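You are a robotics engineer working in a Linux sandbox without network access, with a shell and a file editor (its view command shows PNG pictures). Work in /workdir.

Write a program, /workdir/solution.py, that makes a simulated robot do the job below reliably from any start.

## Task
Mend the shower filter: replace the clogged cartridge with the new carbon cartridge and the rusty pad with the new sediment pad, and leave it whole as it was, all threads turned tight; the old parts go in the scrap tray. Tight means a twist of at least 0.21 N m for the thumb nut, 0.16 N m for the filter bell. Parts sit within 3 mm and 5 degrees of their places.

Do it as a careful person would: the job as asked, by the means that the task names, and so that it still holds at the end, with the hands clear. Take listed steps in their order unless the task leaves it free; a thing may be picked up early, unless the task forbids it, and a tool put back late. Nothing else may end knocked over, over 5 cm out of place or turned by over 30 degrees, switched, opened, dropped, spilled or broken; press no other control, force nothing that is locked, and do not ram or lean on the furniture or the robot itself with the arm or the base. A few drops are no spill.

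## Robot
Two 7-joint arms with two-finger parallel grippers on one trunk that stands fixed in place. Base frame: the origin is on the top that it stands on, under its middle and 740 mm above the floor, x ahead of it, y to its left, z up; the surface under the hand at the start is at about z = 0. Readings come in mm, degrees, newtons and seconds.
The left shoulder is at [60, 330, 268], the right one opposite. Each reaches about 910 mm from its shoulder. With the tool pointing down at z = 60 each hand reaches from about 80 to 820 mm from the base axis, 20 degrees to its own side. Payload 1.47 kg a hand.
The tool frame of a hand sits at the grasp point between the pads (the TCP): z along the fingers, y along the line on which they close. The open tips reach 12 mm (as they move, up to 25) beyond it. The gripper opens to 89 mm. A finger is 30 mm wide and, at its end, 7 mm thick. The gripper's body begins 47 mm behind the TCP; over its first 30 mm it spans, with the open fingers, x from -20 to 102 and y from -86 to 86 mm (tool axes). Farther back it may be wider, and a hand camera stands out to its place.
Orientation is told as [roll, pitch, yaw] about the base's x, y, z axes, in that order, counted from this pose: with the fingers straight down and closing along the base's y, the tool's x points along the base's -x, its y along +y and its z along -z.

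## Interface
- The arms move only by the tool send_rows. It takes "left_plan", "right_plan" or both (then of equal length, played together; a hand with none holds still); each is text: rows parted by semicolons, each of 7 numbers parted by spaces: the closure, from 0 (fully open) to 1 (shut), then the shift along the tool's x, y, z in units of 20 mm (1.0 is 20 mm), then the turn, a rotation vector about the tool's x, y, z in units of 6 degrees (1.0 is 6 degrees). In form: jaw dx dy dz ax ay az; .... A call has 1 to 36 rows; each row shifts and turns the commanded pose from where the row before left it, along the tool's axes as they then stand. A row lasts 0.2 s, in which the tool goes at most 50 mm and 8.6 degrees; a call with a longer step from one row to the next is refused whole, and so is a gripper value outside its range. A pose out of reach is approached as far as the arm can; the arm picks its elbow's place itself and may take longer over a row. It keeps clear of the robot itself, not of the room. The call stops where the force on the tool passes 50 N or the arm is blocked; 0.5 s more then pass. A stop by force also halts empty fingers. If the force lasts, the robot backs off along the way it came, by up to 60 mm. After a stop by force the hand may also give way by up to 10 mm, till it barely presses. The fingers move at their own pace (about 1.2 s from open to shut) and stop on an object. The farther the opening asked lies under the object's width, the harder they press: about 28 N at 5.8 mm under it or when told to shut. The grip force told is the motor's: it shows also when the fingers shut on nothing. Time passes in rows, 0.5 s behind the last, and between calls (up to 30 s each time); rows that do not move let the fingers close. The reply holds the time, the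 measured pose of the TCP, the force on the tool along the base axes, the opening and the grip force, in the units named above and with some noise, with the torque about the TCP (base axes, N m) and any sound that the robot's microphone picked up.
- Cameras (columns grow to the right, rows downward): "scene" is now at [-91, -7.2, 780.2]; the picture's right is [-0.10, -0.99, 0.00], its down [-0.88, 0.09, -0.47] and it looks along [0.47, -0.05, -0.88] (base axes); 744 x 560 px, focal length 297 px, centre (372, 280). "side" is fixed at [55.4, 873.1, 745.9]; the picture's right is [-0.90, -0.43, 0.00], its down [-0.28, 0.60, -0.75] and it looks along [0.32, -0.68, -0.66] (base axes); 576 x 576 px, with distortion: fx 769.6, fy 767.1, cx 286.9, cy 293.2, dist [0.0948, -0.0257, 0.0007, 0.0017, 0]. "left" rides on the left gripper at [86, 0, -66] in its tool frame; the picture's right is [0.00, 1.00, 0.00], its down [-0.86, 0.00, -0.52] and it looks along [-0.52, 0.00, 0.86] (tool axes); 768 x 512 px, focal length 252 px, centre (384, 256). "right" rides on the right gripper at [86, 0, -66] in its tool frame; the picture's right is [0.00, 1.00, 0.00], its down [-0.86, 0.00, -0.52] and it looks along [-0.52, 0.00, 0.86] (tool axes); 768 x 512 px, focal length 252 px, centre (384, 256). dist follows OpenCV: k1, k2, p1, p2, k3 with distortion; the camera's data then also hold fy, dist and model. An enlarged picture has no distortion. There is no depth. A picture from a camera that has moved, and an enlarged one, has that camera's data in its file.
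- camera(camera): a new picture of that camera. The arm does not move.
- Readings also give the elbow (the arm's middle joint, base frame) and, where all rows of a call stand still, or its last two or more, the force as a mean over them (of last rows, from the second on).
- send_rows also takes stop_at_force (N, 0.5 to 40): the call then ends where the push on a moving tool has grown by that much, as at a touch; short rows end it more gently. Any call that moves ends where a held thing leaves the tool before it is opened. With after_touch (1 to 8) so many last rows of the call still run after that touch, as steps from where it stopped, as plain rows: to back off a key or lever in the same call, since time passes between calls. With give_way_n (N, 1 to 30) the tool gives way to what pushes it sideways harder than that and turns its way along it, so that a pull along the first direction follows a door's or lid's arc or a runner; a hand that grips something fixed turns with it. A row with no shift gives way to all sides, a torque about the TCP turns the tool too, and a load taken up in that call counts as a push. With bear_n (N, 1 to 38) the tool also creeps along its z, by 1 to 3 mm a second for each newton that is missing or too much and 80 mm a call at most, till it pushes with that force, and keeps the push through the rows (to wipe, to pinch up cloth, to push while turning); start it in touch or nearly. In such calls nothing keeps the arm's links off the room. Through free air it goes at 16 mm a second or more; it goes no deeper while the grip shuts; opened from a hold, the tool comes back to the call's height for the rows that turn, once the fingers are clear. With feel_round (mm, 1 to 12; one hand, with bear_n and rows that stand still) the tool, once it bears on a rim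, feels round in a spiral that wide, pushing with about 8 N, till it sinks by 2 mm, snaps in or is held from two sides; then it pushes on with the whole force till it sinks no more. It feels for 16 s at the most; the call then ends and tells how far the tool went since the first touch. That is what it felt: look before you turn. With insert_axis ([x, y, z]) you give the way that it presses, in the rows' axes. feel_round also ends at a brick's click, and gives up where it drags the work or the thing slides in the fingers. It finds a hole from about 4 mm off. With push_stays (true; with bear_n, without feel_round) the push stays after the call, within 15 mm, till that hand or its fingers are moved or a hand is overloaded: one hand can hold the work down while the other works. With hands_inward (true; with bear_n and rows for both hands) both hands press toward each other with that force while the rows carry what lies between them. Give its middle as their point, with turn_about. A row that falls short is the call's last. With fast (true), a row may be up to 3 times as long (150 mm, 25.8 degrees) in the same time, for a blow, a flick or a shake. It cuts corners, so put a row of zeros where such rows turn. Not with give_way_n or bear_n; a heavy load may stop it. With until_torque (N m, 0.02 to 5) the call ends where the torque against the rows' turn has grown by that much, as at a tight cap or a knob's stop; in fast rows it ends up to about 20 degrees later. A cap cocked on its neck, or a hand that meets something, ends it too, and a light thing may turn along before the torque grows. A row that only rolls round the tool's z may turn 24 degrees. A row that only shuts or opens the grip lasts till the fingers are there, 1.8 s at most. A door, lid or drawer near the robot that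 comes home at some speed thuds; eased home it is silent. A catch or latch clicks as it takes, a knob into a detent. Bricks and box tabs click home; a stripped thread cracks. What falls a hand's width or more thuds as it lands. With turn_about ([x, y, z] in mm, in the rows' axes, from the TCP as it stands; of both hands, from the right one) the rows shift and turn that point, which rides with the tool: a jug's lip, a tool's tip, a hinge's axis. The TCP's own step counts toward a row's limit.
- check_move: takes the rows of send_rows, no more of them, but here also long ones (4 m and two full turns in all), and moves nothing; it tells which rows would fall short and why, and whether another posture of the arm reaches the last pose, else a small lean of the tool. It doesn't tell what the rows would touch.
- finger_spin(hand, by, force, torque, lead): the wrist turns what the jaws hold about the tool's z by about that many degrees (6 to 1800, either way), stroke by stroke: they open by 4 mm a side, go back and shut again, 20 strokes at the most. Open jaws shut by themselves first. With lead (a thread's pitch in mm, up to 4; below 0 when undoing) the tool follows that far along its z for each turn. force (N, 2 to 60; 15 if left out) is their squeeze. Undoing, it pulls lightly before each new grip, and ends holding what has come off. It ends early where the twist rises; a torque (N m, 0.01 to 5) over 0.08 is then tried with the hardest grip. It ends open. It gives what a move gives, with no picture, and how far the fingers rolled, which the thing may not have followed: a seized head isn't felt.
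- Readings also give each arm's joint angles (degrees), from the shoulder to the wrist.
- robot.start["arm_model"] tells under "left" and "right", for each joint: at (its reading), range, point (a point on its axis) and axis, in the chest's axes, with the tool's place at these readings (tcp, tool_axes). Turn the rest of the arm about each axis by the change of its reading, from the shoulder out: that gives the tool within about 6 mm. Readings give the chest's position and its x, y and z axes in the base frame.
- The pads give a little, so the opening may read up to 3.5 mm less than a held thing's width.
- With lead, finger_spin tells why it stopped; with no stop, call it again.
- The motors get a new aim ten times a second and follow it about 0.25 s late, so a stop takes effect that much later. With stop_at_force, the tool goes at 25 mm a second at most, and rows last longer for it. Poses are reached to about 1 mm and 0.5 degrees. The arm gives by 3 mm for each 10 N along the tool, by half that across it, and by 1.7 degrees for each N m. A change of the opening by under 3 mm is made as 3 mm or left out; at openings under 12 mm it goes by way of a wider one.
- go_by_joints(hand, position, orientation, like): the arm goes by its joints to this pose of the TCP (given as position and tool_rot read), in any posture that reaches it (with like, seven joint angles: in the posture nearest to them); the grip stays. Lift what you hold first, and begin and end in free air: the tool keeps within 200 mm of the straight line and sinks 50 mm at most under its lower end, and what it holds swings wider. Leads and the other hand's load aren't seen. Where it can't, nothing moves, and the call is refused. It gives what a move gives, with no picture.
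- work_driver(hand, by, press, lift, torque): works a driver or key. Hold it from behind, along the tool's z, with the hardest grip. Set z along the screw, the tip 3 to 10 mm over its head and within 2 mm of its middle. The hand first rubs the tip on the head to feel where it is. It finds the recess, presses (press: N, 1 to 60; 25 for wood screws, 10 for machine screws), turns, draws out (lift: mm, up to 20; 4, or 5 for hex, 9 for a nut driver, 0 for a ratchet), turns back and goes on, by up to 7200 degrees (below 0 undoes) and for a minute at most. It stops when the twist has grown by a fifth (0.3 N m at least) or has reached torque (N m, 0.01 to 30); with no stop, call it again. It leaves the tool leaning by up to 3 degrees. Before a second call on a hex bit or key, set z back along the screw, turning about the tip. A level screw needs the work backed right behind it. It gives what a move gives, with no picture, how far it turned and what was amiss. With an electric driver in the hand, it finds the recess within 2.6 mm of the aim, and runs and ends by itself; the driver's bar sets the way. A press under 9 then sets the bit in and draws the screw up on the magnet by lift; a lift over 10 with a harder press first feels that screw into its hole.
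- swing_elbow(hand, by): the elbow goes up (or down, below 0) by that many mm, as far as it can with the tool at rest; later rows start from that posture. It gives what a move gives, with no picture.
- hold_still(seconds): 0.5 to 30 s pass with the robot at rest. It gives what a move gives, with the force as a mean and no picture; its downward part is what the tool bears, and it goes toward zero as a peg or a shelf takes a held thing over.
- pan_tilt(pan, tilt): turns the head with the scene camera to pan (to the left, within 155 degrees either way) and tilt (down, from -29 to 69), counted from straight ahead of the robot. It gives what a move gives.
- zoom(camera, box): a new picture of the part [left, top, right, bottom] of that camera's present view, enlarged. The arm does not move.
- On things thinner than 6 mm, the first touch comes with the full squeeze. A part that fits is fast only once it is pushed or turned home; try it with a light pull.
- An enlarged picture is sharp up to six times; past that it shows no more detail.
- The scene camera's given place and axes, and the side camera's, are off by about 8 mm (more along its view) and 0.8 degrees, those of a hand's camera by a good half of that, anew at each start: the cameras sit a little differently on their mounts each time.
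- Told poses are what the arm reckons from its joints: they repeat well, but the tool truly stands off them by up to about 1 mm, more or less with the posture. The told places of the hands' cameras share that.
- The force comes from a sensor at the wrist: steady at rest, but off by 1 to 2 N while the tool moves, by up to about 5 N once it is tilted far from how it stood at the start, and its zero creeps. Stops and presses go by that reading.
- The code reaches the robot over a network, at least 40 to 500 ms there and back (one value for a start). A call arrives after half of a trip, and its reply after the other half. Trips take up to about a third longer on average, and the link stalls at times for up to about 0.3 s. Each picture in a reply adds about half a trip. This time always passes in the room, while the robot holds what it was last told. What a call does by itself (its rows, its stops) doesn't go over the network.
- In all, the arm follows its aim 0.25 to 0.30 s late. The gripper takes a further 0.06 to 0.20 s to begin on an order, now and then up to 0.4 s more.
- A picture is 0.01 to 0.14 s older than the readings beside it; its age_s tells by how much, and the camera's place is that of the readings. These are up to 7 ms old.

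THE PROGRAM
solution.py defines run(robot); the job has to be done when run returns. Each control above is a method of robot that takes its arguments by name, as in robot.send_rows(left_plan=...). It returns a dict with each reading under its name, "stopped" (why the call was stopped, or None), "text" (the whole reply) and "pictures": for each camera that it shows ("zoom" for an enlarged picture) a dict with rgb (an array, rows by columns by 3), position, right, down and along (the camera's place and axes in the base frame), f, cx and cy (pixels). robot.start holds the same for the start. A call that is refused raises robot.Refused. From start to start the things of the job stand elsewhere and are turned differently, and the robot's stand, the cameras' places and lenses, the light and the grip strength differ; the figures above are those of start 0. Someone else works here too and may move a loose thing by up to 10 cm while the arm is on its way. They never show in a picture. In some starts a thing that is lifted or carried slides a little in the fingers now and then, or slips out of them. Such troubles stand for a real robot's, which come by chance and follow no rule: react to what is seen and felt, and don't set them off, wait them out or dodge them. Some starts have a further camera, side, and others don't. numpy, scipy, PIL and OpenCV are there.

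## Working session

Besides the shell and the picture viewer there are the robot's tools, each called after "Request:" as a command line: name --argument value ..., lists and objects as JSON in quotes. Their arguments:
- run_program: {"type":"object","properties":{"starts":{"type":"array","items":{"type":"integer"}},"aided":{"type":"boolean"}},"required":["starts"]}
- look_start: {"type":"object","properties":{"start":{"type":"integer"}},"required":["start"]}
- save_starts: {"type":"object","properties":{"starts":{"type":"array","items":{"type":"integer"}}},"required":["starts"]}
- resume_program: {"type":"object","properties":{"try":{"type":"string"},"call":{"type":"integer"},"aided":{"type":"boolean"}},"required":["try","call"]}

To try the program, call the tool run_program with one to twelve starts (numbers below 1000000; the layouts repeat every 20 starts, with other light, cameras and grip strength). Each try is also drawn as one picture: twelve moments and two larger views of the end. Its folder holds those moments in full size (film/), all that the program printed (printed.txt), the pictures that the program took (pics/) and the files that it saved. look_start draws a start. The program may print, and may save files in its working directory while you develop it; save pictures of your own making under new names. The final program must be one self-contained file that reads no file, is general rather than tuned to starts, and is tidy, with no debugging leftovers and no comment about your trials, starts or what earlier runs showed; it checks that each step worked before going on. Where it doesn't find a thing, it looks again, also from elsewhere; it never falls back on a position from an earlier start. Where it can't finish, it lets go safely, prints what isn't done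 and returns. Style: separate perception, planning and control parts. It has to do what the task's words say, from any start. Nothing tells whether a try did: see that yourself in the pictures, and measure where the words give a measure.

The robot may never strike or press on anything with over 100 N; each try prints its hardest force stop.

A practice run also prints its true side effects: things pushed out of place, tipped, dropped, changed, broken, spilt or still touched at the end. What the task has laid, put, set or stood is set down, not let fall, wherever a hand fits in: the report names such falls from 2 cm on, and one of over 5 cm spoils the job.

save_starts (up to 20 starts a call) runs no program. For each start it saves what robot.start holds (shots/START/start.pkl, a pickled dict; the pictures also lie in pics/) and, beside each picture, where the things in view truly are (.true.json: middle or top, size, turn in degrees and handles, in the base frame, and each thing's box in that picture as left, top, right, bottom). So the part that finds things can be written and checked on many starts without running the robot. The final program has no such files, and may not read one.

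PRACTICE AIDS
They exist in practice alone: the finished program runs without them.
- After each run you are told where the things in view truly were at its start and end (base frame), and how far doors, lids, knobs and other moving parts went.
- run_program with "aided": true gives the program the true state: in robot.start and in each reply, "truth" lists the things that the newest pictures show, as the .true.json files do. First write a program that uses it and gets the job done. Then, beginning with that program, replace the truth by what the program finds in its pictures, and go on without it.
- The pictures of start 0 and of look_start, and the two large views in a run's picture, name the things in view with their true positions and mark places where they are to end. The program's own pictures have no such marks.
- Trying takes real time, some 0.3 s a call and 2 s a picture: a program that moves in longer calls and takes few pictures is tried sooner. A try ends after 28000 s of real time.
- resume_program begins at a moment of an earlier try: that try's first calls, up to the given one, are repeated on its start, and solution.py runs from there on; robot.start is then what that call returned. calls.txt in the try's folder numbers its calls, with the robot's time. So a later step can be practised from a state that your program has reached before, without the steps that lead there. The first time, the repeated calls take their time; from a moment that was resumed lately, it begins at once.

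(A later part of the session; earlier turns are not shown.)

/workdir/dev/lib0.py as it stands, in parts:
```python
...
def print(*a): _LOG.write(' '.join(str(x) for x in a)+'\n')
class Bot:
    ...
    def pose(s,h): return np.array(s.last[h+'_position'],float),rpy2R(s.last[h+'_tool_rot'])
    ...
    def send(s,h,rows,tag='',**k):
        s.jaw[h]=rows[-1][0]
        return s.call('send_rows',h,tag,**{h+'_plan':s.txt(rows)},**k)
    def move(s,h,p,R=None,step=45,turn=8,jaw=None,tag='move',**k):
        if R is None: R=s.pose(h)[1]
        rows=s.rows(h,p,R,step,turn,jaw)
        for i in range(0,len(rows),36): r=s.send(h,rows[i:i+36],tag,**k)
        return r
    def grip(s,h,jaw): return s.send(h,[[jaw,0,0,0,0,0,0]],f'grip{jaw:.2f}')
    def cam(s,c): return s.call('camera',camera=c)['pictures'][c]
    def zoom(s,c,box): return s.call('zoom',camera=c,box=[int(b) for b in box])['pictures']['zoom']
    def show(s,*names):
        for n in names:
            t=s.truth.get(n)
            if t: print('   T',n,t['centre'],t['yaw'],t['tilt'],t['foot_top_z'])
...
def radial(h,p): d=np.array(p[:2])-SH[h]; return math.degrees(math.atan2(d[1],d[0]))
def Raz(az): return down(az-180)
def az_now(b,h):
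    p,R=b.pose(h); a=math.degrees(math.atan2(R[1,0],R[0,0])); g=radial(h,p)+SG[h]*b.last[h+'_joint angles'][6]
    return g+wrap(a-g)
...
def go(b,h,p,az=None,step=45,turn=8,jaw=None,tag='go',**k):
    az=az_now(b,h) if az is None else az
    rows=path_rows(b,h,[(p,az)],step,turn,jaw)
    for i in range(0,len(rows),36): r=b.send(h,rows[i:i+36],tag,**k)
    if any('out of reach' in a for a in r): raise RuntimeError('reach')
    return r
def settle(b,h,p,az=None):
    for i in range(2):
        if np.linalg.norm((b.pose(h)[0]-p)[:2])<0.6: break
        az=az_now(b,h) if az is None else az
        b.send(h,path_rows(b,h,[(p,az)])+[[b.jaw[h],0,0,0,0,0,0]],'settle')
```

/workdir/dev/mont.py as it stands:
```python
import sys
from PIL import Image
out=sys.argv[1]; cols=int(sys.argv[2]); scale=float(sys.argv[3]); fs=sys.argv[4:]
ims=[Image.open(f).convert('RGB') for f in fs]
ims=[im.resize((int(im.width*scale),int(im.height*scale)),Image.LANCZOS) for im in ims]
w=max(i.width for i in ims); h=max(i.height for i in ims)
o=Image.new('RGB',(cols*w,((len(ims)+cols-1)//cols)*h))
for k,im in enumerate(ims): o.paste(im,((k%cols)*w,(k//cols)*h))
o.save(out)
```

```bash
cd /workdir; cut -c1-200 runs/006_start0/log.txt | grep -v '^settle\|^back'; ls runs/006_start0/pics | grep png | tr '\n' ' '
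```

```text
go t=88.6 p=[203.7,21.0,170.8] r=[0.0,0.0,107.6] F=[0.2,0.2,0.3] T=[-0.03,0.02,0.01] j7=130.7 w=48.8 g=0.1 stop= 
go t=89.6 p=[202.5,20.5,142.7] r=[0.0,0.1,107.7] F=[0.0,-0.1,0.0] T=[0.01,0.0,0.0] j7=131.8 w=48.8 g=0.1 stop= 
grip1.00 t=92.4 p=[203.3,21.4,143.9] r=[0.0,0.0,107.8] F=[0.1,0.4,0.5] T=[-0.01,0.01,0.11] j7=131.8 w=29.2 g=28.3 stop= 
slow t=93.2 p=[203.0,22.3,143.3] r=[0.0,0.0,113.6] F=[-2.7,-4.2,11.3] T=[-0.1,0.1,0.03] j7=126.2 w=28.4 g=27.8 stop= 
slow t=94.0 p=[202.7,22.6,143.2] r=[0.0,-0.2,119.4] F=[-1.9,-3.0,10.5] T=[-0.13,-0.01,-0.27] j7=120.6 w=28.1 g=27.9 stop= 
slow t=94.8 p=[202.6,22.6,143.2] r=[0.0,-0.2,125.3] F=[-2.0,-2.9,10.7] T=[-0.07,0.16,-0.14] j7=114.8 w=28.1 g=28.6 stop= 
slow t=95.7 p=[202.5,22.5,143.2] r=[0.1,-0.2,131.8] F=[-4.9,-3.4,13.0] T=[-0.14,0.11,-0.11] j7=108.5 w=28.1 g=27.3 stop= 
slow t=96.5 p=[202.5,22.5,143.2] r=[-0.1,-0.3,138.1] F=[-4.4,-4.2,12.6] T=[-0.09,0.02,0.07] j7=102.2 w=28.1 g=27.4 stop= 
slow t=97.3 p=[202.5,22.5,143.1] r=[0.1,-0.2,144.0] F=[-4.0,-2.6,10.9] T=[-0.12,0.1,-0.05] j7=96.8 w=28.1 g=28.4 stop= 
   T thumb nut [203.0, 21.0, 123.0] -12.0 0 [116.0, 130.0]
   T filter head [203.0, 21.0, 64.0] -41.0 0 [0.0, 128.0]
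undo t=100.5 p=[204.2,22.3,144.2] r=[-0.1,-0.2,23.6] F=[1.7,1.6,3.0] T=[-0.16,-0.02,-0.03] j7=-137.7 w=28.1 g=28.0 stop= 
   T thumb nut [203.0, 21.0, 124.0] -132.0 0 [117.0, 131.0]
   T filter head [203.0, 21.0, 64.0] -41.0 0 [0.0, 128.0]
pull t=102.1 p=[204.1,22.1,144.2] r=[0.0,-0.2,23.6] F=[1.3,2.6,0.0] T=[-0.14,-0.02,0.02] j7=-137.7 w=28.1 g=27.7 stop=l changed by as much as was asked; the commanded pose now li 
grip0.52 t=103.3 p=[203.1,21.1,144.1] r=[0.0,-0.2,23.5] F=[-0.2,0.0,0.1] T=[-0.01,-0.03,0.0] j7=-137.7 w=43.2 g=0.1 stop= 
grip1.00 t=107.7 p=[203.4,21.5,144.6] r=[0.0,-0.2,107.7] F=[-1.0,-0.1,0.2] T=[-0.05,0.0,0.01] j7=130.1 w=28.7 g=28.1 stop= 
undo t=110.8 p=[202.8,21.6,145.5] r=[0.1,0.1,23.7] F=[0.1,0.2,0.6] T=[-0.07,-0.04,0.03] j7=-138.4 w=28.7 g=27.9 stop= 
   T thumb nut [203.0, 21.0, 125.0] 143.0 0 [118.0, 132.0]
   T filter head [203.0, 21.0, 64.0] -41.0 0 [0.0, 128.0]
pull t=112.3 p=[202.8,21.6,145.5] r=[0.1,0.1,23.7] F=[-0.4,-0.8,1.0] T=[0.05,0.01,0.0] j7=-138.4 w=28.7 g=27.7 stop=l changed by as much as was asked; the commanded pose now li 
grip0.52 t=113.5 p=[202.8,21.5,145.5] r=[0.1,0.1,23.7] F=[-0.1,0.2,0.2] T=[-0.04,-0.01,0.0] j7=-138.4 w=42.8 g=0.0 stop= 
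grip1.00 t=117.9 p=[203.1,21.0,145.5] r=[0.0,-0.1,107.6] F=[0.4,0.1,0.1] T=[-0.02,0.0,0.0] j7=129.5 w=29.6 g=27.9 stop= 
undo t=121.0 p=[201.5,21.1,146.5] r=[0.3,0.0,24.1] F=[-2.8,-0.3,1.6] T=[0.09,0.02,-0.03] j7=-139.1 w=29.6 g=28.2 stop= 
   T thumb nut [202.0, 21.0, 126.0] 59.0 0 [119.0, 133.0]
   T filter head [202.0, 21.0, 64.0] -41.0 0 [0.0, 128.0]
pull t=122.3 p=[201.6,21.0,146.5] r=[0.5,0.0,24.4] F=[-2.9,0.8,0.7] T=[0.04,0.02,-0.01] j7=-139.6 w=29.6 g=27.7 stop=l changed by as much as was asked; the commanded pose now li 
grip0.52 t=123.6 p=[202.8,21.0,146.5] r=[0.1,0.3,23.9] F=[-0.1,-0.1,0.2] T=[0.0,-0.02,0.0] j7=-139.0 w=42.3 g=0.0 stop= 
grip1.00 t=128.0 p=[202.6,21.0,146.7] r=[0.2,-0.2,107.5] F=[-0.9,-0.6,0.7] T=[0.02,0.03,0.0] j7=128.9 w=29.9 g=27.6 stop= 
undo t=131.0 p=[202.1,21.0,147.4] r=[0.3,0.2,24.0] F=[-2.8,0.2,0.7] T=[0.14,0.03,-0.01] j7=-139.3 w=29.9 g=27.8 stop= 
   T thumb nut [202.0, 20.0, 127.0] -24.0 0 [120.0, 134.0]
   T filter head [202.0, 20.0, 64.0] -40.0 0 [0.0, 128.0]
pull t=132.5 p=[202.2,20.9,147.4] r=[0.5,0.4,23.9] F=[-1.2,-1.7,0.0] T=[0.12,0.04,0.03] j7=-139.7 w=29.9 g=28.0 stop=l changed by as much as was asked; the commanded pose now li 
grip0.52 t=133.7 p=[203.2,21.8,147.3] r=[-0.1,0.2,23.9] F=[0.1,-0.1,-0.1] T=[0.0,0.0,0.0] j7=-138.9 w=42.8 g=0.0 stop= 
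grip1.00 t=138.2 p=[202.1,21.0,147.5] r=[0.2,-0.1,107.7] F=[-2.5,-0.7,0.7] T=[-0.04,0.02,0.01] j7=128.4 w=29.9 g=28.3 stop= 
undo t=141.2 p=[202.5,21.0,148.6] r=[0.2,-0.1,23.6] F=[-0.7,0.0,0.3] T=[-0.02,-0.06,0.01] j7=-138.7 w=29.9 g=28.1 stop= 
   T thumb nut [202.0, 20.0, 128.0] -109.0 0 [121.0, 135.0]
   T filter head [202.0, 20.0, 64.0] -40.0 0 [0.0, 128.0]
pull t=142.6 p=[202.5,21.0,148.6] r=[0.2,-0.1,23.7] F=[-0.5,0.1,0.0] T=[-0.03,-0.04,0.01] j7=-138.8 w=29.9 g=28.0 stop=l changed by as much as was asked; the commanded pose now li 
grip0.52 t=143.6 p=[202.5,21.0,148.6] r=[0.2,-0.1,23.7] F=[-0.2,0.1,0.0] T=[-0.02,-0.04,0.0] j7=-138.8 w=42.8 g=0.1 stop= 
grip1.00 t=148.2 p=[202.4,20.9,148.3] r=[0.2,0.0,107.6] F=[-2.4,-0.9,0.9] T=[-0.04,0.05,0.0] j7=128.2 w=29.6 g=28.0 stop= 
undo t=151.3 p=[202.5,20.8,149.4] r=[0.2,0.2,23.9] F=[-2.4,0.7,-1.2] T=[0.12,0.11,-0.03] j7=-139.3 w=29.6 g=28.3 stop= 
   T thumb nut [202.0, 20.0, 129.0] 168.0 0 [122.0, 136.0]
   T filter head [202.0, 20.0, 64.0] -40.0 0 [0.0, 128.0]
pull t=152.7 p=[202.6,20.8,149.4] r=[0.4,0.3,24.0] F=[-0.7,0.2,0.1] T=[-0.07,0.02,0.03] j7=-139.6 w=29.6 g=27.8 stop=l changed by as much as was asked; the commanded pose now li 
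grip0.52 t=153.9 p=[202.5,20.9,149.4] r=[0.1,-0.2,24.0] F=[0.0,0.4,0.0] T=[-0.07,-0.01,0.0] j7=-139.1 w=42.3 g=0.1 stop= 
grip1.00 t=158.4 p=[202.5,20.8,149.0] r=[0.1,-0.2,107.6] F=[-2.2,-0.6,0.7] T=[-0.05,0.05,-0.01] j7=127.8 w=28.7 g=27.7 stop= 
undo t=162.2 p=[202.5,21.0,150.2] r=[-0.1,-0.2,23.7] F=[-0.2,1.1,-1.0] T=[-0.14,-0.06,0.02] j7=-138.5 w=28.7 g=27.5 stop= 
   T thumb nut [202.0, 20.0, 130.0] 85.0 0 [123.0, 137.0]
   T filter head [202.0, 20.0, 64.0] -40.0 0 [0.0, 128.0]
pull t=163.6 p=[202.5,21.1,150.2] r=[-0.1,-0.2,23.7] F=[-2.0,1.2,-0.1] T=[-0.18,-0.07,-0.03] j7=-138.4 w=28.7 g=27.6 stop=l changed by as much as was asked; the commanded pose now li 
grip0.52 t=165.4 p=[203.2,21.6,149.2] r=[0.0,0.2,23.6] F=[-0.1,0.1,-0.2] T=[-0.03,-0.02,0.0] j7=-138.8 w=42.8 g=0.1 stop= 
grip1.00 t=169.8 p=[202.7,21.1,148.7] r=[0.2,-0.2,107.7] F=[-1.9,-0.3,0.6] T=[-0.1,0.06,0.0] j7=127.9 w=27.5 g=28.4 stop= 
undo t=172.9 p=[202.7,21.2,150.3] r=[0.1,0.3,23.8] F=[0.0,-0.4,0.1] T=[-0.11,0.04,0.0] j7=-139.1 w=27.5 g=27.5 stop= 
   T thumb nut [202.0, 20.0, 131.0] 1.0 0 [124.0, 138.0]
   T filter head [202.0, 20.0, 64.0] -40.0 0 [0.0, 128.0]
pull t=174.7 p=[202.3,21.0,155.2] r=[0.2,0.0,23.7] F=[0.0,0.4,-0.1] T=[-0.06,-0.01,0.0] j7=-138.9 w=27.5 g=27.6 stop= 
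go t=175.5 p=[203.8,21.2,175.1] r=[0.0,0.0,23.6] F=[0.1,0.5,-0.5] T=[-0.08,0.01,0.01] j7=-139.1 w=27.5 g=28.4 stop= 
go t=177.8 p=[320.0,60.0,174.6] r=[-0.4,0.0,-22.1] F=[-0.1,0.5,-0.2] T=[-0.09,-0.02,0.01] j7=-100.8 w=27.5 g=28.3 stop= 
go t=179.0 p=[320.1,61.1,40.0] r=[0.2,0.1,-22.0] F=[0.1,0.3,0.0] T=[-0.06,0.01,0.0] j7=-97.4 w=27.5 g=27.6 stop= 
go t=181.1 p=[320.0,59.8,26.4] r=[0.2,0.0,-22.0] F=[0.3,0.4,0.6] T=[-0.11,0.05,0.0] j7=-96.8 w=27.5 g=27.4 stop=l changed by as much as was asked; the commanded pose now li 
   T thumb nut [319.0, 59.0, 7.0] -45.0 0 [0.0, 14.0]
grip0.50 t=182.5 p=[320.0,59.9,26.4] r=[0.2,0.1,-22.0] F=[0.3,0.8,-0.2] T=[-0.13,0.04,0.01] j7=-96.8 w=44.0 g=0.0 stop= 
go t=183.9 p=[318.4,60.0,179.6] r=[0.1,-0.3,-22.0] F=[0.1,0.2,-0.6] T=[-0.03,0.0,0.0] j7=-100.6 w=44.0 g=0.0 stop= 
go t=185.9 p=[204.4,21.8,180.5] r=[-0.2,-0.1,-22.0] F=[0.3,0.7,0.2] T=[-0.11,0.04,0.01] j7=-94.8 w=66.8 g=0.1 stop= 
go t=187.4 p=[201.4,19.9,129.2] r=[0.0,0.1,-22.0] F=[0.4,0.3,-0.4] T=[-0.06,0.05,0.01] j7=-93.7 w=66.8 g=0.0 stop= 
grip1.00 t=191.3 p=[202.3,20.3,128.8] r=[0.1,0.1,-22.0] F=[0.1,1.4,-0.4] T=[-0.05,0.08,0.0] j7=-93.8 w=50.0 g=27.0 stop= 
lift t=192.5 p=[202.4,20.0,130.6] r=[0.1,0.1,-22.0] F=[0.2,0.7,-0.3] T=[-0.05,0.06,0.0] j7=-93.8 w=50.0 g=27.4 stop= 
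lift t=193.6 p=[202.4,20.2,134.0] r=[0.1,0.1,-22.0] F=[0.5,0.8,-0.2] T=[-0.1,0.06,0.0] j7=-94.0 w=50.0 g=27.3 stop= 
lift t=194.6 p=[202.2,20.2,137.5] r=[0.1,0.1,-22.0] F=[0.3,0.7,-0.1] T=[-0.1,0.04,0.0] j7=-94.1 w=50.0 g=26.7 stop= 
go t=197.4 p=[201.7,20.4,190.5] r=[-0.2,-0.1,-22.0] F=[0.1,0.8,-0.3] T=[-0.13,0.01,0.0] j7=-94.9 w=50.0 g=27.2 stop= 
   T rusty pad [202.0, 19.0, 172.0] -43.0 0 [166.0, 178.0]
   T filter head [202.0, 20.0, 64.0] -40.0 0 [0.0, 128.0]
go t=199.8 p=[285.0,-110.0,189.4] r=[0.2,0.0,-22.0] F=[0.3,0.8,0.0] T=[-0.12,0.05,0.01] j7=-115.5 w=50.0 g=27.3 stop= 
go t=201.8 p=[285.3,-110.8,64.9] r=[-0.2,0.2,-22.1] F=[0.4,0.9,-0.1] T=[-0.14,0.06,0.0] j7=-115.0 w=50.0 g=27.3 stop= 
go t=204.8 p=[285.6,-109.8,27.8] r=[0.0,-0.3,-22.1] F=[0.1,0.7,-0.2] T=[-0.12,0.01,0.0] j7=-113.3 w=50.0 g=26.8 stop=l changed by as much as was asked; the commanded pose now li 
   T rusty pad [285.0, -110.0, 10.0] -43.0 0 [4.0, 16.0]
grip0.30 t=206.2 p=[285.7,-109.7,27.7] r=[0.0,-0.3,-22.1] F=[0.0,0.7,-0.1] T=[-0.11,-0.01,0.0] j7=-113.2 w=62.1 g=0.0 stop= 
go t=207.6 p=[284.8,-110.6,189.3] r=[0.3,0.0,-22.0] F=[-0.3,0.9,-0.5] T=[-0.14,-0.05,0.01] j7=-115.6 w=62.1 g=0.0 stop= 
go t=209.8 p=[202.5,20.5,181.3] r=[-0.3,0.0,-22.1] F=[0.2,0.4,-0.1] T=[-0.07,0.03,0.0] j7=-94.7 w=66.8 g=0.0 stop= 
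go t=212.3 p=[202.1,19.8,113.5] r=[0.2,0.1,-22.1] F=[0.1,0.7,-0.2] T=[-0.11,0.01,0.01] j7=-93.1 w=66.8 g=0.0 stop= 
grip1.00 t=214.2 p=[202.2,20.0,113.6] r=[0.3,0.1,-22.1] F=[0.0,0.6,-0.1] T=[-0.11,0.01,0.01] j7=-93.1 w=50.0 g=27.1 stop= 
lift t=215.4 p=[201.8,20.2,116.2] r=[0.3,0.1,-22.1] F=[0.2,0.9,-0.9] T=[-0.08,0.0,0.01] j7=-93.2 w=50.0 g=27.7 stop= 
lift t=216.4 p=[201.9,20.5,119.4] r=[0.3,0.1,-22.1] F=[0.1,0.6,-0.8] T=[-0.08,0.01,0.0] j7=-93.3 w=50.0 g=27.8 stop= 
lift t=217.5 p=[202.0,20.3,122.0] r=[0.3,0.1,-22.1] F=[0.0,0.6,-0.2] T=[-0.09,0.0,0.01] j7=-93.4 w=50.0 g=27.7 stop= 
go t=220.9 p=[202.2,20.3,191.1] r=[-0.2,0.0,-22.1] F=[0.0,0.7,-0.6] T=[-0.11,-0.01,0.0] j7=-94.9 w=50.0 g=27.2 stop= 
   T mineral ring [203.0, 19.0, 173.0] -40.0 0 [165.0, 182.0]
   T filter head [202.0, 20.0, 64.0] -40.0 0 [0.0, 128.0]
go t=223.2 p=[278.7,170.0,190.1] r=[-0.2,-0.1,-22.1] F=[-0.2,0.5,-0.2] T=[-0.08,-0.03,0.01] j7=-86.8 w=50.0 g=27.3 stop= 
go t=225.2 p=[280.6,170.5,64.7] r=[0.3,0.1,-22.1] F=[0.2,0.7,-0.2] T=[-0.11,0.02,0.0] j7=-83.4 w=50.0 g=27.7 stop= 
go t=228.0 p=[280.7,170.6,33.8] r=[-0.2,-0.1,-22.1] F=[0.0,0.4,0.7] T=[-0.09,-0.03,0.01] j7=-82.1 w=50.0 g=27.3 stop=l changed by as much as was asked; the commanded pose now li 
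   T mineral ring [280.0, 170.0, 16.0] -40.0 0 [8.0, 24.0]
grip0.30 t=229.4 p=[280.5,169.7,33.7] r=[-0.2,-0.1,-22.1] F=[-0.1,0.6,0.0] T=[-0.1,-0.01,0.01] j7=-82.1 w=62.1 g=0.1 stop= 
go t=230.8 p=[279.6,169.4,190.0] r=[0.3,0.1,-22.1] F=[0.1,0.5,-0.3] T=[-0.09,-0.01,0.0] j7=-86.5 w=62.1 g=0.1 stop= 
go t=232.4 p=[202.1,19.4,180.4] r=[-0.1,-0.1,-22.1] F=[0.2,0.7,-0.2] T=[-0.12,0.02,0.01] j7=-96.0 w=66.8 g=0.0 stop= 
go t=234.3 p=[202.8,20.6,93.1] r=[-0.2,-0.1,-22.1] F=[-0.1,0.6,0.3] T=[-0.09,-0.02,0.01] j7=-92.1 w=66.8 g=0.0 stop= 
grip1.00 t=238.3 p=[202.5,20.0,92.8] r=[-0.2,0.4,-22.0] F=[0.4,3.3,-0.3] T=[-0.1,0.01,0.0] j7=-93.0 w=50.0 g=27.4 stop= 
lift t=239.5 p=[202.6,20.2,94.4] r=[-0.3,0.4,-22.1] F=[0.3,1.7,-0.4] T=[-0.11,-0.02,0.0] j7=-93.0 w=50.0 g=27.2 stop= 
lift t=240.5 p=[202.7,20.3,97.7] r=[-0.3,0.4,-22.1] F=[0.2,0.9,-0.8] T=[-0.07,0.03,0.01] j7=-93.3 w=50.0 g=27.3 stop= 
lift t=241.6 p=[202.7,20.1,100.6] r=[-0.3,0.4,-22.1] F=[0.3,1.4,-1.0] T=[-0.1,0.01,0.0] j7=-93.5 w=50.0 g=27.4 stop= 
go t=245.8 p=[201.9,19.8,191.1] r=[-0.1,-0.1,-22.0] F=[-0.4,0.7,-0.8] T=[-0.11,-0.06,0.0] j7=-96.2 w=50.0 g=27.8 stop= 
   T clogged cartridge [202.0, 19.0, 165.0] -40.0 1 [144.0, 187.0]
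   T filter head [202.0, 20.0, 64.0] -40.0 0 [0.0, 128.0]
go t=247.7 p=[284.5,-180.7,189.7] r=[0.1,-0.1,-22.1] F=[-0.3,0.8,-0.8] T=[-0.13,-0.05,0.01] j7=-124.1 w=50.0 g=27.8 stop= 
go t=248.9 p=[285.2,-178.9,65.4] r=[0.1,-0.2,-22.1] F=[-0.1,0.7,-0.7] T=[-0.11,-0.02,0.02] j7=-123.5 w=50.0 g=26.9 stop= 
go t=250.7 p=[284.9,-179.8,50.5] r=[-0.1,0.3,-22.1] F=[-0.5,0.7,1.3] T=[-0.11,-0.02,0.0] j7=-124.1 w=50.0 g=26.8 stop=l changed by as much as was asked; the commanded pose now li 
   T clogged cartridge [284.0, -180.0, 25.0] -41.0 0 [4.0, 46.0]
grip0.30 t=252.1 p=[284.9,-179.8,50.5] r=[-0.1,0.3,-22.1] F=[0.0,0.7,0.4] T=[-0.1,-0.01,0.01] j7=-124.1 w=62.1 g=0.2 stop= 
go t=253.5 p=[284.6,-180.0,190.3] r=[0.1,-0.1,-22.1] F=[0.0,0.4,0.0] T=[-0.07,-0.02,0.0] j7=-123.4 w=62.1 g=0.0 stop= 
go t=255.9 p=[202.7,19.4,179.4] r=[0.0,0.0,-22.1] F=[0.0,0.6,-0.2] T=[-0.09,-0.01,0.01] j7=-95.4 w=67.2 g=0.0 stop= 
102_zoom.png 103_right.png 108_right.png 109_zoom.png 118_scene.png 120_scene.png 127_scene.png 134_scene.png 141_scene.png 148_scene.png 155_scene.png 162_scene.png 169_scene.png 172_right.png 173_zoom.png 174_zoom.png 178_right.png 183_right.png 184_zoom.png 188_right.png 194_right.png 199_right.png 203_right.png 204_zoom.png 207_right.png 213_right.png 218_right.png 222_right.png 223_zoom.png 228_right.png 234_right.png 238_right.png 243_right.png 244_zoom.png 245_zoom.png 
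```

```bash
cd /workdir; P=runs/006_start0/pics; python3 dev/mont.py v/a.png 3 0.7 $P/102_zoom.png $P/109_zoom.png $P/173_zoom.png $P/174_zoom.png $P/184_zoom.png $P/223_zoom.png $P/244_zoom.png $P/245_zoom.png $P/234_right.png; tail -2 runs/006_start0/calls.txt
```

```text
215 256.2 s zoom
216 256.4 s zoom
```

View /workdir/v/a.png

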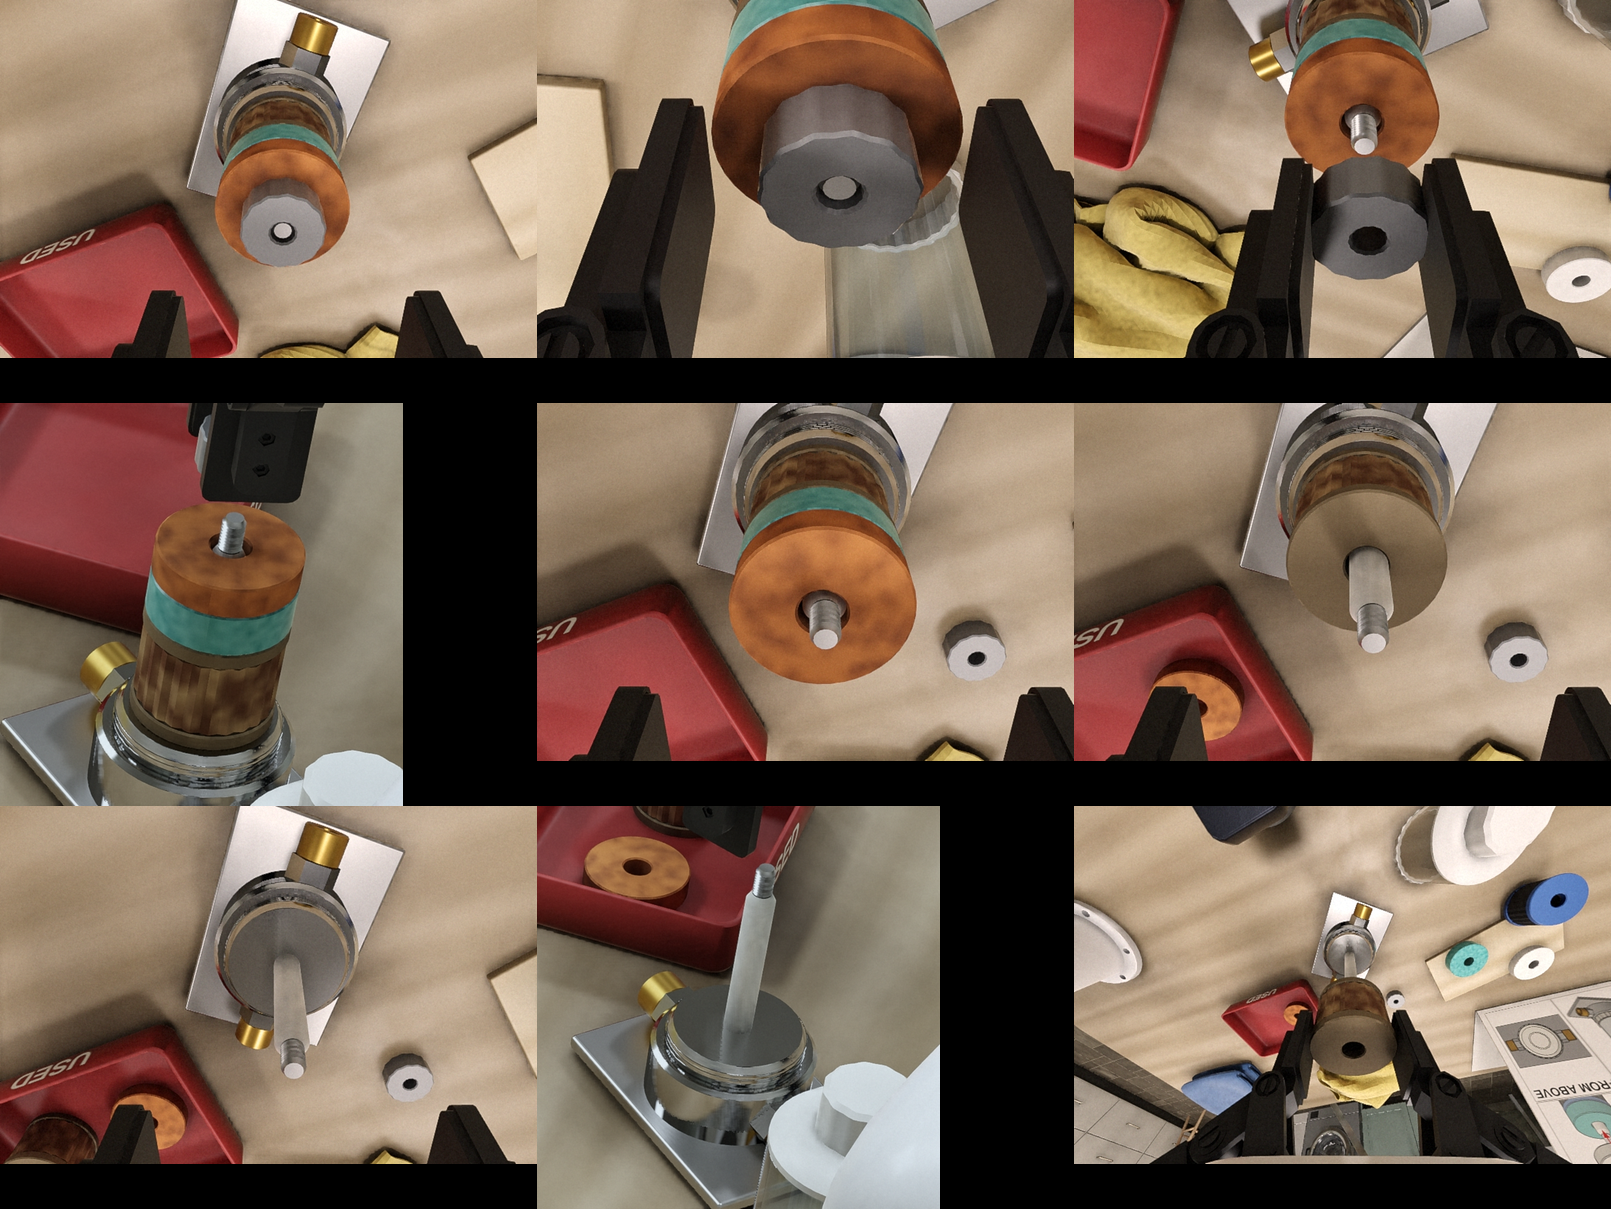

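```bash
cd /workdir; cat > dev/e5.py <<'E'
def run(robot):
    b=Bot(robot); h='right'; b.jaw[h]=0.25
    b.cam(h); x,y,_=b.truth['filter head']['centre']; ra=radial(h,[x,y]); x+=0.3; y+=0.3
    az=ra-90
    def tobase(p,R,**k): return b.move(h,p,R,**k)
    # cartridge, tilted
    c=np.array([231,246,27.]); d=-np.array([0.974,0.225,0]); n=np.array([0,0,1])*math.cos(math.radians(16))+d*math.sin(math.radians(16))
    go(b,h,[205,100,230],az+30,jaw=0.15); go(b,h,[231,246,200],az); b.cam(h); b.zoom(h,[304,110,464,270])
    Rt=Rot.from_rotvec(np.cross([0,0,1],d)*math.radians(16)).as_matrix()@Raz(az)
    tobase(c+n*90,Rt); b.cam(h); b.zoom(h,[304,170,464,330]); tobase(c+n*26,Rt,step=15); b.grip(h,1); b.zoom(h,[304,250,464,410])
    tobase(c+n*26+[0,0,60],Rt); go(b,h,[231,246,200],az); b.zoom(h,[304,250,464,410]); b.cam(h); b.show('new carbon cartridge')
    def insert(name,below,seat):
        go(b,h,[x,y,200],az+30); go(b,h,[x,y,132+below],step=20); settle(b,h,np.array([x,y,132+below])); b.zoom(h,[304,200,464,410]); b.cam(h); b.show(name)
        go(b,h,[x,y,seat+below-4],step=4,stop_at_force=4); b.cam(h); b.show(name,'filter head')
        b.grip(h,0.3); go(b,h,[x,y,200]); b.cam(h); b.show(name)
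    insert('new carbon cartridge',47,46)
    for name,px,py,zt,below,seat in (('mineral ring',280,170,33.6,25.6,88),('new sediment pad',322,256,32.6,24.6,104)):
        go(b,h,[px,py,200],ra+90 if px>300 else az,jaw=0.25); go(b,h,[px,py,zt+30]);b.zoom(h,[304,200,464,360]); go(b,h,[px,py,zt],step=10); b.grip(h,1); go(b,h,[px,py,200])
        insert(name,below,seat)
    go(b,h,[319,59,200],ra+90,jaw=0.45); go(b,h,[319,59,55]); b.zoom(h,[304,200,464,360]); go(b,h,[319,59,27.5],step=10); b.grip(h,1); go(b,h,[319,59,180])
    go(b,h,[x,y,180],ra+140); go(b,h,[x,y,160],step=10); settle(b,h,np.array([x,y,160])); b.zoom(h,[304,220,464,410]); b.cam(h); b.show('thumb nut')
    go(b,h,[x,y,145],step=1.5,stop_at_force=3); b.cam(h); b.show('thumb nut')
    for k in range(9):
        r=b.send(h,[[1,0,0,0,0,0,23/6]]*12,'screw',bear_n=4,until_torque=0.1); b.cam('scene'); b.show('thumb nut','filter head')
        if r['stopped']: break
        b.grip(h,0.52); b.send(h,[[0.52,0,0,0,0,0,-23/6]]*12,'back'); b.grip(h,1)
    print(r['text'][-500:])
E
cat dev/lib0.py dev/e5.py > solution.py
```

```text
(no output)
```

Request:
resume_program --try "006_start0" --call 216 --aided true

```text
start 0: the program crashed; ended at 272 s after 13 calls; force stops 0; side effects: sf carbon is still touched; picture: runs/007_start0/film.png
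truly, at the start (base frame, mm): filter head middle [205.0, 23.0, 64.0], turned -45.0 degrees; new carbon cartridge middle [231.0, 246.0, 27.0], turned -54.0 degrees; mineral ring middle [205.0, 23.0, 96.0], turned -45.0 degrees; new sediment pad middle [322.0, 256.0, 14.0], turned 78.0 degrees; thumb nut middle [205.0, 23.0, 123.0], turned -45.0 degrees; filter bell middle [205.0, 23.0, 102.0], turned -45.0 degrees; clogged cartridge middle [205.0, 23.0, 67.0], turned -45.0 degrees; rusty pad middle [205.0, 23.0, 110.0], turned -45.0 degrees; scrap top [285.0, -145.0, 4.0], turned -90.0 degrees; scrap tray middle [285.0, -145.0, 15.0], turned -90.0 degrees; yellow t-shirt middle [470.0, -46.0, 28.0], its own corners (two of the hem, then the upper outer ends) [[407.0, -28.0, 2.0], [436.0, -115.0, 2.0], [466.0, -142.0, 1.0], [426.0, 36.0, 1.0]], the middle of its top edge [570.0, -67.0, 2.0], 20% lying open; spares board middle [294.0, 211.0, 4.0], turned -77.0 degrees; folded blue t-shirt middle [467.0, -375.0, 31.0], turned -89.0 degrees; folded blue t-shirt middle [477.0, -370.0, 10.0], turned -91.0 degrees; shower filter leaflet middle [509.0, 392.0, 133.0], turned -93.0 degrees
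truly, at the end (base frame, mm): filter head middle [202.0, 20.0, 64.0], turned -40.0 degrees; new carbon cartridge middle [231.0, 246.0, 87.0], turned -55.0 degrees; mineral ring middle [280.0, 169.0, 16.0], turned -40.0 degrees; new sediment pad middle [322.0, 256.0, 14.0], turned 78.0 degrees; thumb nut middle [319.0, 59.0, 7.0], turned -45.0 degrees; filter bell middle [130.0, 138.0, 66.0], turned -66.0 degrees; clogged cartridge middle [284.0, -181.0, 25.0], turned -41.0 degrees; rusty pad middle [285.0, -110.0, 10.0], turned -43.0 degrees; scrap top [285.0, -144.0, 4.0], turned -90.0 degrees; spares board middle [294.0, 211.0, 4.0], turned -77.0 degrees; shower filter leaflet middle [509.0, 392.0, 133.0], turned -93.0 degrees; yellow t-shirt middle [470.0, -46.0, 28.0], its own corners (two of the hem, then the upper outer ends) [[407.0, -28.0, 2.0], [436.0, -115.0, 2.0], [466.0, -142.0, 1.0], [426.0, 36.0, 1.0]], the middle of its top edge [570.0, -67.0, 2.0], 20% lying open; scrap tray middle [285.0, -144.0, 15.0], turned -90.0 degrees
Traceback (most recent call last):
  File "solution.py", line 88, in run
    tobase(c+n*26+[0,0,60],Rt); go(b,h,[231,246,200],az); b.zoom(h,[304,250,464,410]); b.cam(h); b.show('new carbon cartridge')
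                                ~~^^^^^^^^^^^^^^^^^^^^^^
  File "solution.py", line 70, in go
    for i in range(0,len(rows),36): r=b.send(h,rows[i:i+36],tag,**k)
                                      ~~~~~~^^^^^^^^^^^^^^^^^^^^^^^^
  File "solution.py", line 35, in send
    return s.call('send_rows',h,tag,**{h+'_plan':s.txt(rows)},**k)
           ~~~~~~^^^^^^^^^^^^^^^^^^^^^^^^^^^^^^^^^^^^^^^^^^^^^^^^^
  File "solution.py", line 16, in call
    r=getattr(s.r,name)(**k); s.upd(r)
Refused: row 1 steps farther than a row can; nothing moved
```

```bash
cd /workdir; cut -c1-200 runs/007_start0/log.txt | grep -v '^settle\|^back\|^grip0' | awk '!/^go/ || /stop=l/ || /stop=[a-z]/ || /{/' ; ls runs/007_start0/pics | grep zoom.png | tr '\n' ' '; tail -1 runs/007_start0/calls.txt
```

```text
move t=265.6 p=[207.5,240.3,111.7] r=[-9.4,12.9,156.7] F=[-0.2,0.4,0.0] T=[-0.06,-0.03,-0.01] j7=126.0 w=75.1 g=0.0 stop= 
move t=268.3 p=[223.1,243.6,52.5] r=[-9.3,12.9,156.8] F=[0.1,0.7,-0.2] T=[-0.11,0.0,-0.02] j7=128.6 w=75.1 g=0.1 stop= 
grip1.00 t=270.5 p=[223.1,243.5,52.6] r=[-9.3,12.9,156.8] F=[0.0,0.7,0.2] T=[-0.11,0.0,-0.02] j7=128.6 w=48.5 g=27.4 stop= 
move t=271.8 p=[223.4,244.3,111.8] r=[-9.2,12.9,156.9] F=[0.3,0.5,-0.4] T=[-0.07,0.05,0.0] j7=123.8 w=48.5 g=27.4 stop= 
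250_zoom.png 255_zoom.png 258_zoom.png 262_zoom.png 228 271.8 s send_rows
```

```bash
cd /workdir; python3 - <<'E'
s=open('dev/e5.py').read()
a=s.index("    go(b,h,[205,100,230]"); z=s.index("    def insert")
s=s[:a]+"    b.jaw[h]=1; tobase([231,246,130],Raz(az)); go(b,h,[231,246,200],az); b.zoom(h,[304,250,464,410]); b.cam(h); b.show('new carbon cartridge')\n"+s[z:]
s=s.replace("    b.cam(h); x,y,_=b.truth['filter head']['centre']; ra=radial(h,[x,y]); x+=0.3; y+=0.3","    x,y=202.3,20.3; ra=radial(h,[x,y])")
open('dev/e5.py','w').write(s)
E
cat dev/lib0.py dev/e5.py > solution.py
```

```text
(no output)
```

Request:
resume_program --try "007_start0" --call 228 --aided true

```text
start 0: the program ran to its end; ended at 390 s after 79 calls; force stops 0; side effects: sf pad is still touched; sf nut is still touched; picture: runs/008_start0/film.png
truly, at the start (base frame, mm): filter head middle [205.0, 23.0, 64.0], turned -45.0 degrees; new carbon cartridge middle [231.0, 246.0, 27.0], turned -54.0 degrees; mineral ring middle [205.0, 23.0, 96.0], turned -45.0 degrees; new sediment pad middle [322.0, 256.0, 14.0], turned 78.0 degrees; thumb nut middle [205.0, 23.0, 123.0], turned -45.0 degrees; filter bell middle [205.0, 23.0, 102.0], turned -45.0 degrees; clogged cartridge middle [205.0, 23.0, 67.0], turned -45.0 degrees; rusty pad middle [205.0, 23.0, 110.0], turned -45.0 degrees; scrap top [285.0, -145.0, 4.0], turned -90.0 degrees; scrap tray middle [285.0, -145.0, 15.0], turned -90.0 degrees; yellow t-shirt middle [470.0, -46.0, 28.0], its own corners (two of the hem, then the upper outer ends) [[407.0, -28.0, 2.0], [436.0, -115.0, 2.0], [466.0, -142.0, 1.0], [426.0, 36.0, 1.0]], the middle of its top edge [570.0, -67.0, 2.0], 20% lying open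; spares board middle [294.0, 211.0, 4.0], turned -77.0 degrees; folded blue t-shirt middle [467.0, -375.0, 31.0], turned -89.0 degrees; folded blue t-shirt middle [477.0, -370.0, 10.0], turned -91.0 degrees; shower filter leaflet middle [509.0, 392.0, 133.0], turned -93.0 degrees
truly, at the end (base frame, mm): filter head middle [202.0, 20.0, 64.0], turned -40.0 degrees; new carbon cartridge middle [203.0, 20.0, 67.0], turned -25.0 degrees; mineral ring middle [203.0, 20.0, 96.0], turned -54.0 degrees; new sediment pad middle [202.0, 20.0, 110.0], turned -119.0 degrees; thumb nut middle [202.0, 20.0, 127.0], turned -62.0 degrees; filter bell middle [130.0, 138.0, 66.0], turned -66.0 degrees; clogged cartridge middle [284.0, -181.0, 25.0], turned -41.0 degrees; rusty pad middle [285.0, -110.0, 10.0], turned -43.0 degrees; scrap top [285.0, -144.0, 4.0], turned -90.0 degrees; scrap tray middle [285.0, -144.0, 15.0], turned -90.0 degrees; spares board middle [294.0, 211.0, 4.0], turned -77.0 degrees; yellow t-shirt middle [470.0, -46.0, 28.0], its own corners (two of the hem, then the upper outer ends) [[407.0, -28.0, 2.0], [436.0, -115.0, 2.0], [466.0, -142.0, 1.0], [426.0, 36.0, 1.0]], the middle of its top edge [570.0, -67.0, 2.0], 20% lying open
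```

```bash
cd /workdir; cut -c1-200 runs/008_start0/log.txt | grep -v '^settle\|^back\|^grip0' | awk '!/^go/ || /stop=l/ || /stop=[a-z]/ || /{/' ; ls runs/008_start0/pics | grep zoom.png | tr '\n' ' '; tail -1 runs/008_start0/calls.txt
```

```text
move t=272.9 p=[231.7,246.7,130.6] r=[0.0,0.3,157.9] F=[-0.3,0.4,-0.4] T=[-0.06,-0.05,0.01] j7=108.3 w=48.5 g=27.3 stop= 
   T new carbon cartridge [231.0, 245.0, 172.0] -54.0 0 [151.0, 194.0]
   T new carbon cartridge [202.0, 20.0, 153.0] -24.0 0 [131.0, 174.0]
go t=287.2 p=[202.3,20.0,93.6] r=[-0.2,0.0,-172.5] F=[0.0,0.5,1.4] T=[-0.08,0.06,0.02] j7=56.2 w=48.5 g=27.2 stop=l changed by as much as was asked; the commanded pose now li 
   T new carbon cartridge [202.0, 19.0, 67.0] -24.0 0 [46.0, 88.0]
   T filter head [202.0, 20.0, 64.0] -40.0 0 [0.0, 128.0]
   T new carbon cartridge [202.0, 19.0, 67.0] -25.0 0 [46.0, 88.0]
grip1.00 t=296.4 p=[280.5,169.9,33.5] r=[0.0,-0.3,157.7] F=[0.0,0.8,0.0] T=[-0.13,0.0,0.0] j7=104.2 w=50.0 g=26.5 stop= 
   T mineral ring [203.0, 20.0, 140.0] -10.0 1 [131.0, 148.0]
go t=304.2 p=[202.2,20.2,113.9] r=[0.3,0.2,-172.1] F=[-0.2,0.5,0.6] T=[-0.08,-0.03,0.0] j7=54.4 w=50.0 g=26.7 stop=l changed by as much as was asked; the commanded pose now li 
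   T mineral ring [203.0, 20.0, 96.0] -10.0 0 [88.0, 104.0]
   T filter head [202.0, 20.0, 64.0] -40.0 0 [0.0, 128.0]
   T mineral ring [203.0, 20.0, 96.0] -10.0 0 [88.0, 104.0]
grip1.00 t=316.0 p=[322.5,255.5,32.6] r=[0.3,-0.1,-22.3] F=[0.1,0.9,0.4] T=[-0.12,0.02,0.0] j7=-74.1 w=49.1 g=27.4 stop= 
   T new sediment pad [202.0, 20.0, 138.0] -71.0 0 [132.0, 145.0]
go t=326.2 p=[202.6,20.9,128.6] r=[0.2,-0.1,-172.0] F=[0.3,0.5,0.9] T=[-0.08,0.04,0.01] j7=53.1 w=49.1 g=27.7 stop=l changed by as much as was asked; the commanded pose now li 
   T new sediment pad [202.0, 20.0, 110.0] -71.0 0 [104.0, 116.0]
   T filter head [202.0, 20.0, 64.0] -40.0 0 [0.0, 128.0]
   T new sediment pad [202.0, 20.0, 110.0] -71.0 0 [104.0, 116.0]
grip1.00 t=337.7 p=[318.8,58.2,27.8] r=[0.0,-0.3,-21.9] F=[0.0,1.1,-0.2] T=[-0.16,-0.02,0.0] j7=-93.0 w=27.5 g=27.7 stop= 
   T thumb nut [203.0, 20.0, 140.0] 5.0 1 [133.0, 147.0]
go t=344.4 p=[202.5,21.3,154.6] r=[-0.2,-0.1,27.6] F=[0.0,0.7,0.0] T=[-0.17,0.04,0.0] j7=-144.9 w=27.5 g=28.0 stop=l changed by as much as was asked; the commanded pose now li 
   T thumb nut [203.0, 21.0, 134.0] 5.0 0 [127.0, 142.0]
screw t=348.9 p=[202.8,20.8,149.7] r=[-0.1,0.0,111.4] F=[-1.7,-2.9,4.9] T=[-0.06,0.04,0.03] j7=116.4 w=27.5 g=27.5 stop= 
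   T thumb nut [202.0, 20.0, 130.0] 89.0 0 [123.0, 137.0]
   T filter head [202.0, 20.0, 64.0] -40.0 0 [0.0, 128.0]
grip1.00 t=356.4 p=[202.4,20.8,149.2] r=[0.2,0.0,27.9] F=[-2.2,0.4,0.3] T=[-0.02,0.18,-0.02] j7=-144.7 w=28.7 g=27.9 stop= 
screw t=361.7 p=[203.1,20.5,147.9] r=[0.1,0.3,111.6] F=[-2.8,-3.5,6.9] T=[-0.18,0.12,0.03] j7=120.2 w=28.1 g=28.3 stop= 
   T thumb nut [202.0, 20.0, 129.0] 177.0 0 [122.0, 136.0]
   T filter head [202.0, 20.0, 64.0] -40.0 0 [0.0, 128.0]
grip1.00 t=368.0 p=[202.8,21.2,146.4] r=[-0.1,-0.1,27.8] F=[0.5,-0.1,0.3] T=[-0.13,-0.01,-0.01] j7=-143.5 w=29.2 g=27.8 stop= 
screw t=372.3 p=[202.8,21.2,145.0] r=[0.1,0.1,111.4] F=[-1.1,-1.8,6.5] T=[-0.24,0.05,0.02] j7=122.9 w=28.7 g=27.4 stop= 
   T thumb nut [202.0, 20.0, 128.0] -98.0 0 [121.0, 135.0]
   T filter head [202.0, 20.0, 64.0] -40.0 0 [0.0, 128.0]
grip1.00 t=378.5 p=[203.0,21.3,143.8] r=[0.1,-0.1,27.9] F=[0.6,2.2,0.1] T=[-0.05,0.05,0.0] j7=-143.5 w=29.6 g=27.9 stop= 
screw t=382.4 p=[202.5,21.8,142.6] r=[0.1,-0.1,111.8] F=[-1.8,2.8,1.3] T=[-0.13,0.03,0.03] j7=123.5 w=29.6 g=27.9 stop= 
   T thumb nut [202.0, 20.0, 127.0] -15.0 0 [120.0, 134.0]
   T filter head [202.0, 20.0, 64.0] -40.0 0 [0.0, 128.0]
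grip1.00 t=388.2 p=[202.9,21.4,142.0] r=[-0.2,-0.1,27.8] F=[1.6,-0.7,2.3] T=[-0.09,0.02,0.0] j7=-142.8 w=29.9 g=28.1 stop= 
screw t=389.6 p=[203.0,21.0,141.9] r=[0.0,0.1,-19.4] F=[1.0,0.5,0.7] T=[-0.1,-0.01,-0.04] j7=-97.0 w=29.9 g=28.5 stop=stopped in row 3 (right hand): the torque grew by the amount asked; the commanded 
   T thumb nut [202.0, 20.0, 127.0] -62.0 0 [120.0, 134.0]
   T filter head [202.0, 20.0, 64.0] -40.0 0 [0.0, 128.0]
0, 0.5, 0.7]
right_ft_torque: [-0.1, -0.01, -0.04]
right_grip_width: 29.9
right_grip_force: 28.5
right_joint angles: [46.4, -10.9, 21.2, 143.1, 5.4, 47.2, -97.0]
right_elbow: [41.0, -322.0, 565.0]
right joints allow a turn about the tool's z of: [310.0, -80.0]
chest position: [-0.0, -0.0, 268.0]
chest axes: [[1.0, 0.0, 0.0], [0.0, 1.0, 0.0], [0.0, 0.0, 1.0]]
head pan, tilt: [-6.0, 61.9]
stopped in row 3 (right hand): the torque grew by the amount asked; the commanded pose is now the measured one
268_zoom.png 274_zoom.png 284_zoom.png 290_zoom.png 300_zoom.png 307_zoom.png 316_zoom.png 323_zoom.png 307 389.7 s camera
```

```bash
cd /workdir; cat > dev/e6.py <<'E'
def run(robot):
    b=Bot(robot); h='right'; b.jaw[h]=1
    x,y=202.4,20.6; ra=radial(h,[x,y])
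    def rewind(z,jaw):
        b.grip(h,jaw); p=b.pose(h)[0]; go(b,h,[x,y,z])
        d=az_now(b,h)-(ra+140); n=math.ceil(abs(d)/23)
        b.send(h,[[jaw,0,0,0,0,0,d/n/6]]*n,'back'); b.grip(h,1)
    def T(*n): b.cam('scene'); b.show(*n)
    z=148.0
    for k in range(7):
        rewind(z,0.52)
        r=b.send(h,[[1,0,0,1.25*8/360/20,0,0,8/6]]*34,'screw',until_torque=0.1); T('thumb nut','filter head'); z-=0.94
        if r['stopped']: break
    for i in range(12):
        r=b.send(h,[[1,0,0,0,0,0,1.5/6]]*2+[[1,0,0,0,0,0,0]],'step',bear_n=18); 
        if i%3==2: T('thumb nut','filter head')
        if abs(r[h+'_ft_torque'][2])>0.42: break
    T('thumb nut','filter head'); print(r['text'][-700:])
    b.grip(h,0.45); go(b,h,[x,y,200]); T('thumb nut','filter head')
    go(b,h,[130,138,200],ra+90,jaw=0.4); b.cam(h); b.zoom(h,[304,170,464,330]); go(b,h,[130,138,140],step=20); b.grip(h,1); go(b,h,[130,138,290])
    go(b,h,[x,y,290],ra+140); settle(b,h,np.array([x,y,290])); b.cam(h); b.zoom(h,[284,170,484,400]); b.show('filter bell')
    go(b,h,[x,y,195],step=5,stop_at_force=4); T('filter bell','filter head')
    go(b,h,[x,y,175],step=2,stop_at_force=4); T('filter bell','filter head')
    r=b.send(h,[[1,0,0,0,0,0,23/6]]*12,'screw',bear_n=4,until_torque=0.1); T('filter bell','filter head')
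    z=b.pose(h)[0][2]
    for k in range(6):
        rewind(z,0.48)
        r=b.send(h,[[1,0,0,2.5*8/360/20,0,0,8/6]]*34,'screw',until_torque=0.1); T('filter bell','filter head'); z-=1.89
        if r['stopped']: break
    for i in range(12):
        r=b.send(h,[[1,0,0,0,0,0,1.5/6]]*2+[[1,0,0,0,0,0,0]],'step',bear_n=18); 
        if i%3==2: T('filter bell','filter head')
        if abs(r[h+'_ft_torque'][2])>0.36: break
    T('filter bell','filter head')
    b.grip(h,0.4); go(b,h,[x,y,250]); T('filter bell','filter head')
E
cat dev/lib0.py dev/e6.py > solution.py
```

```text
(no output)
```

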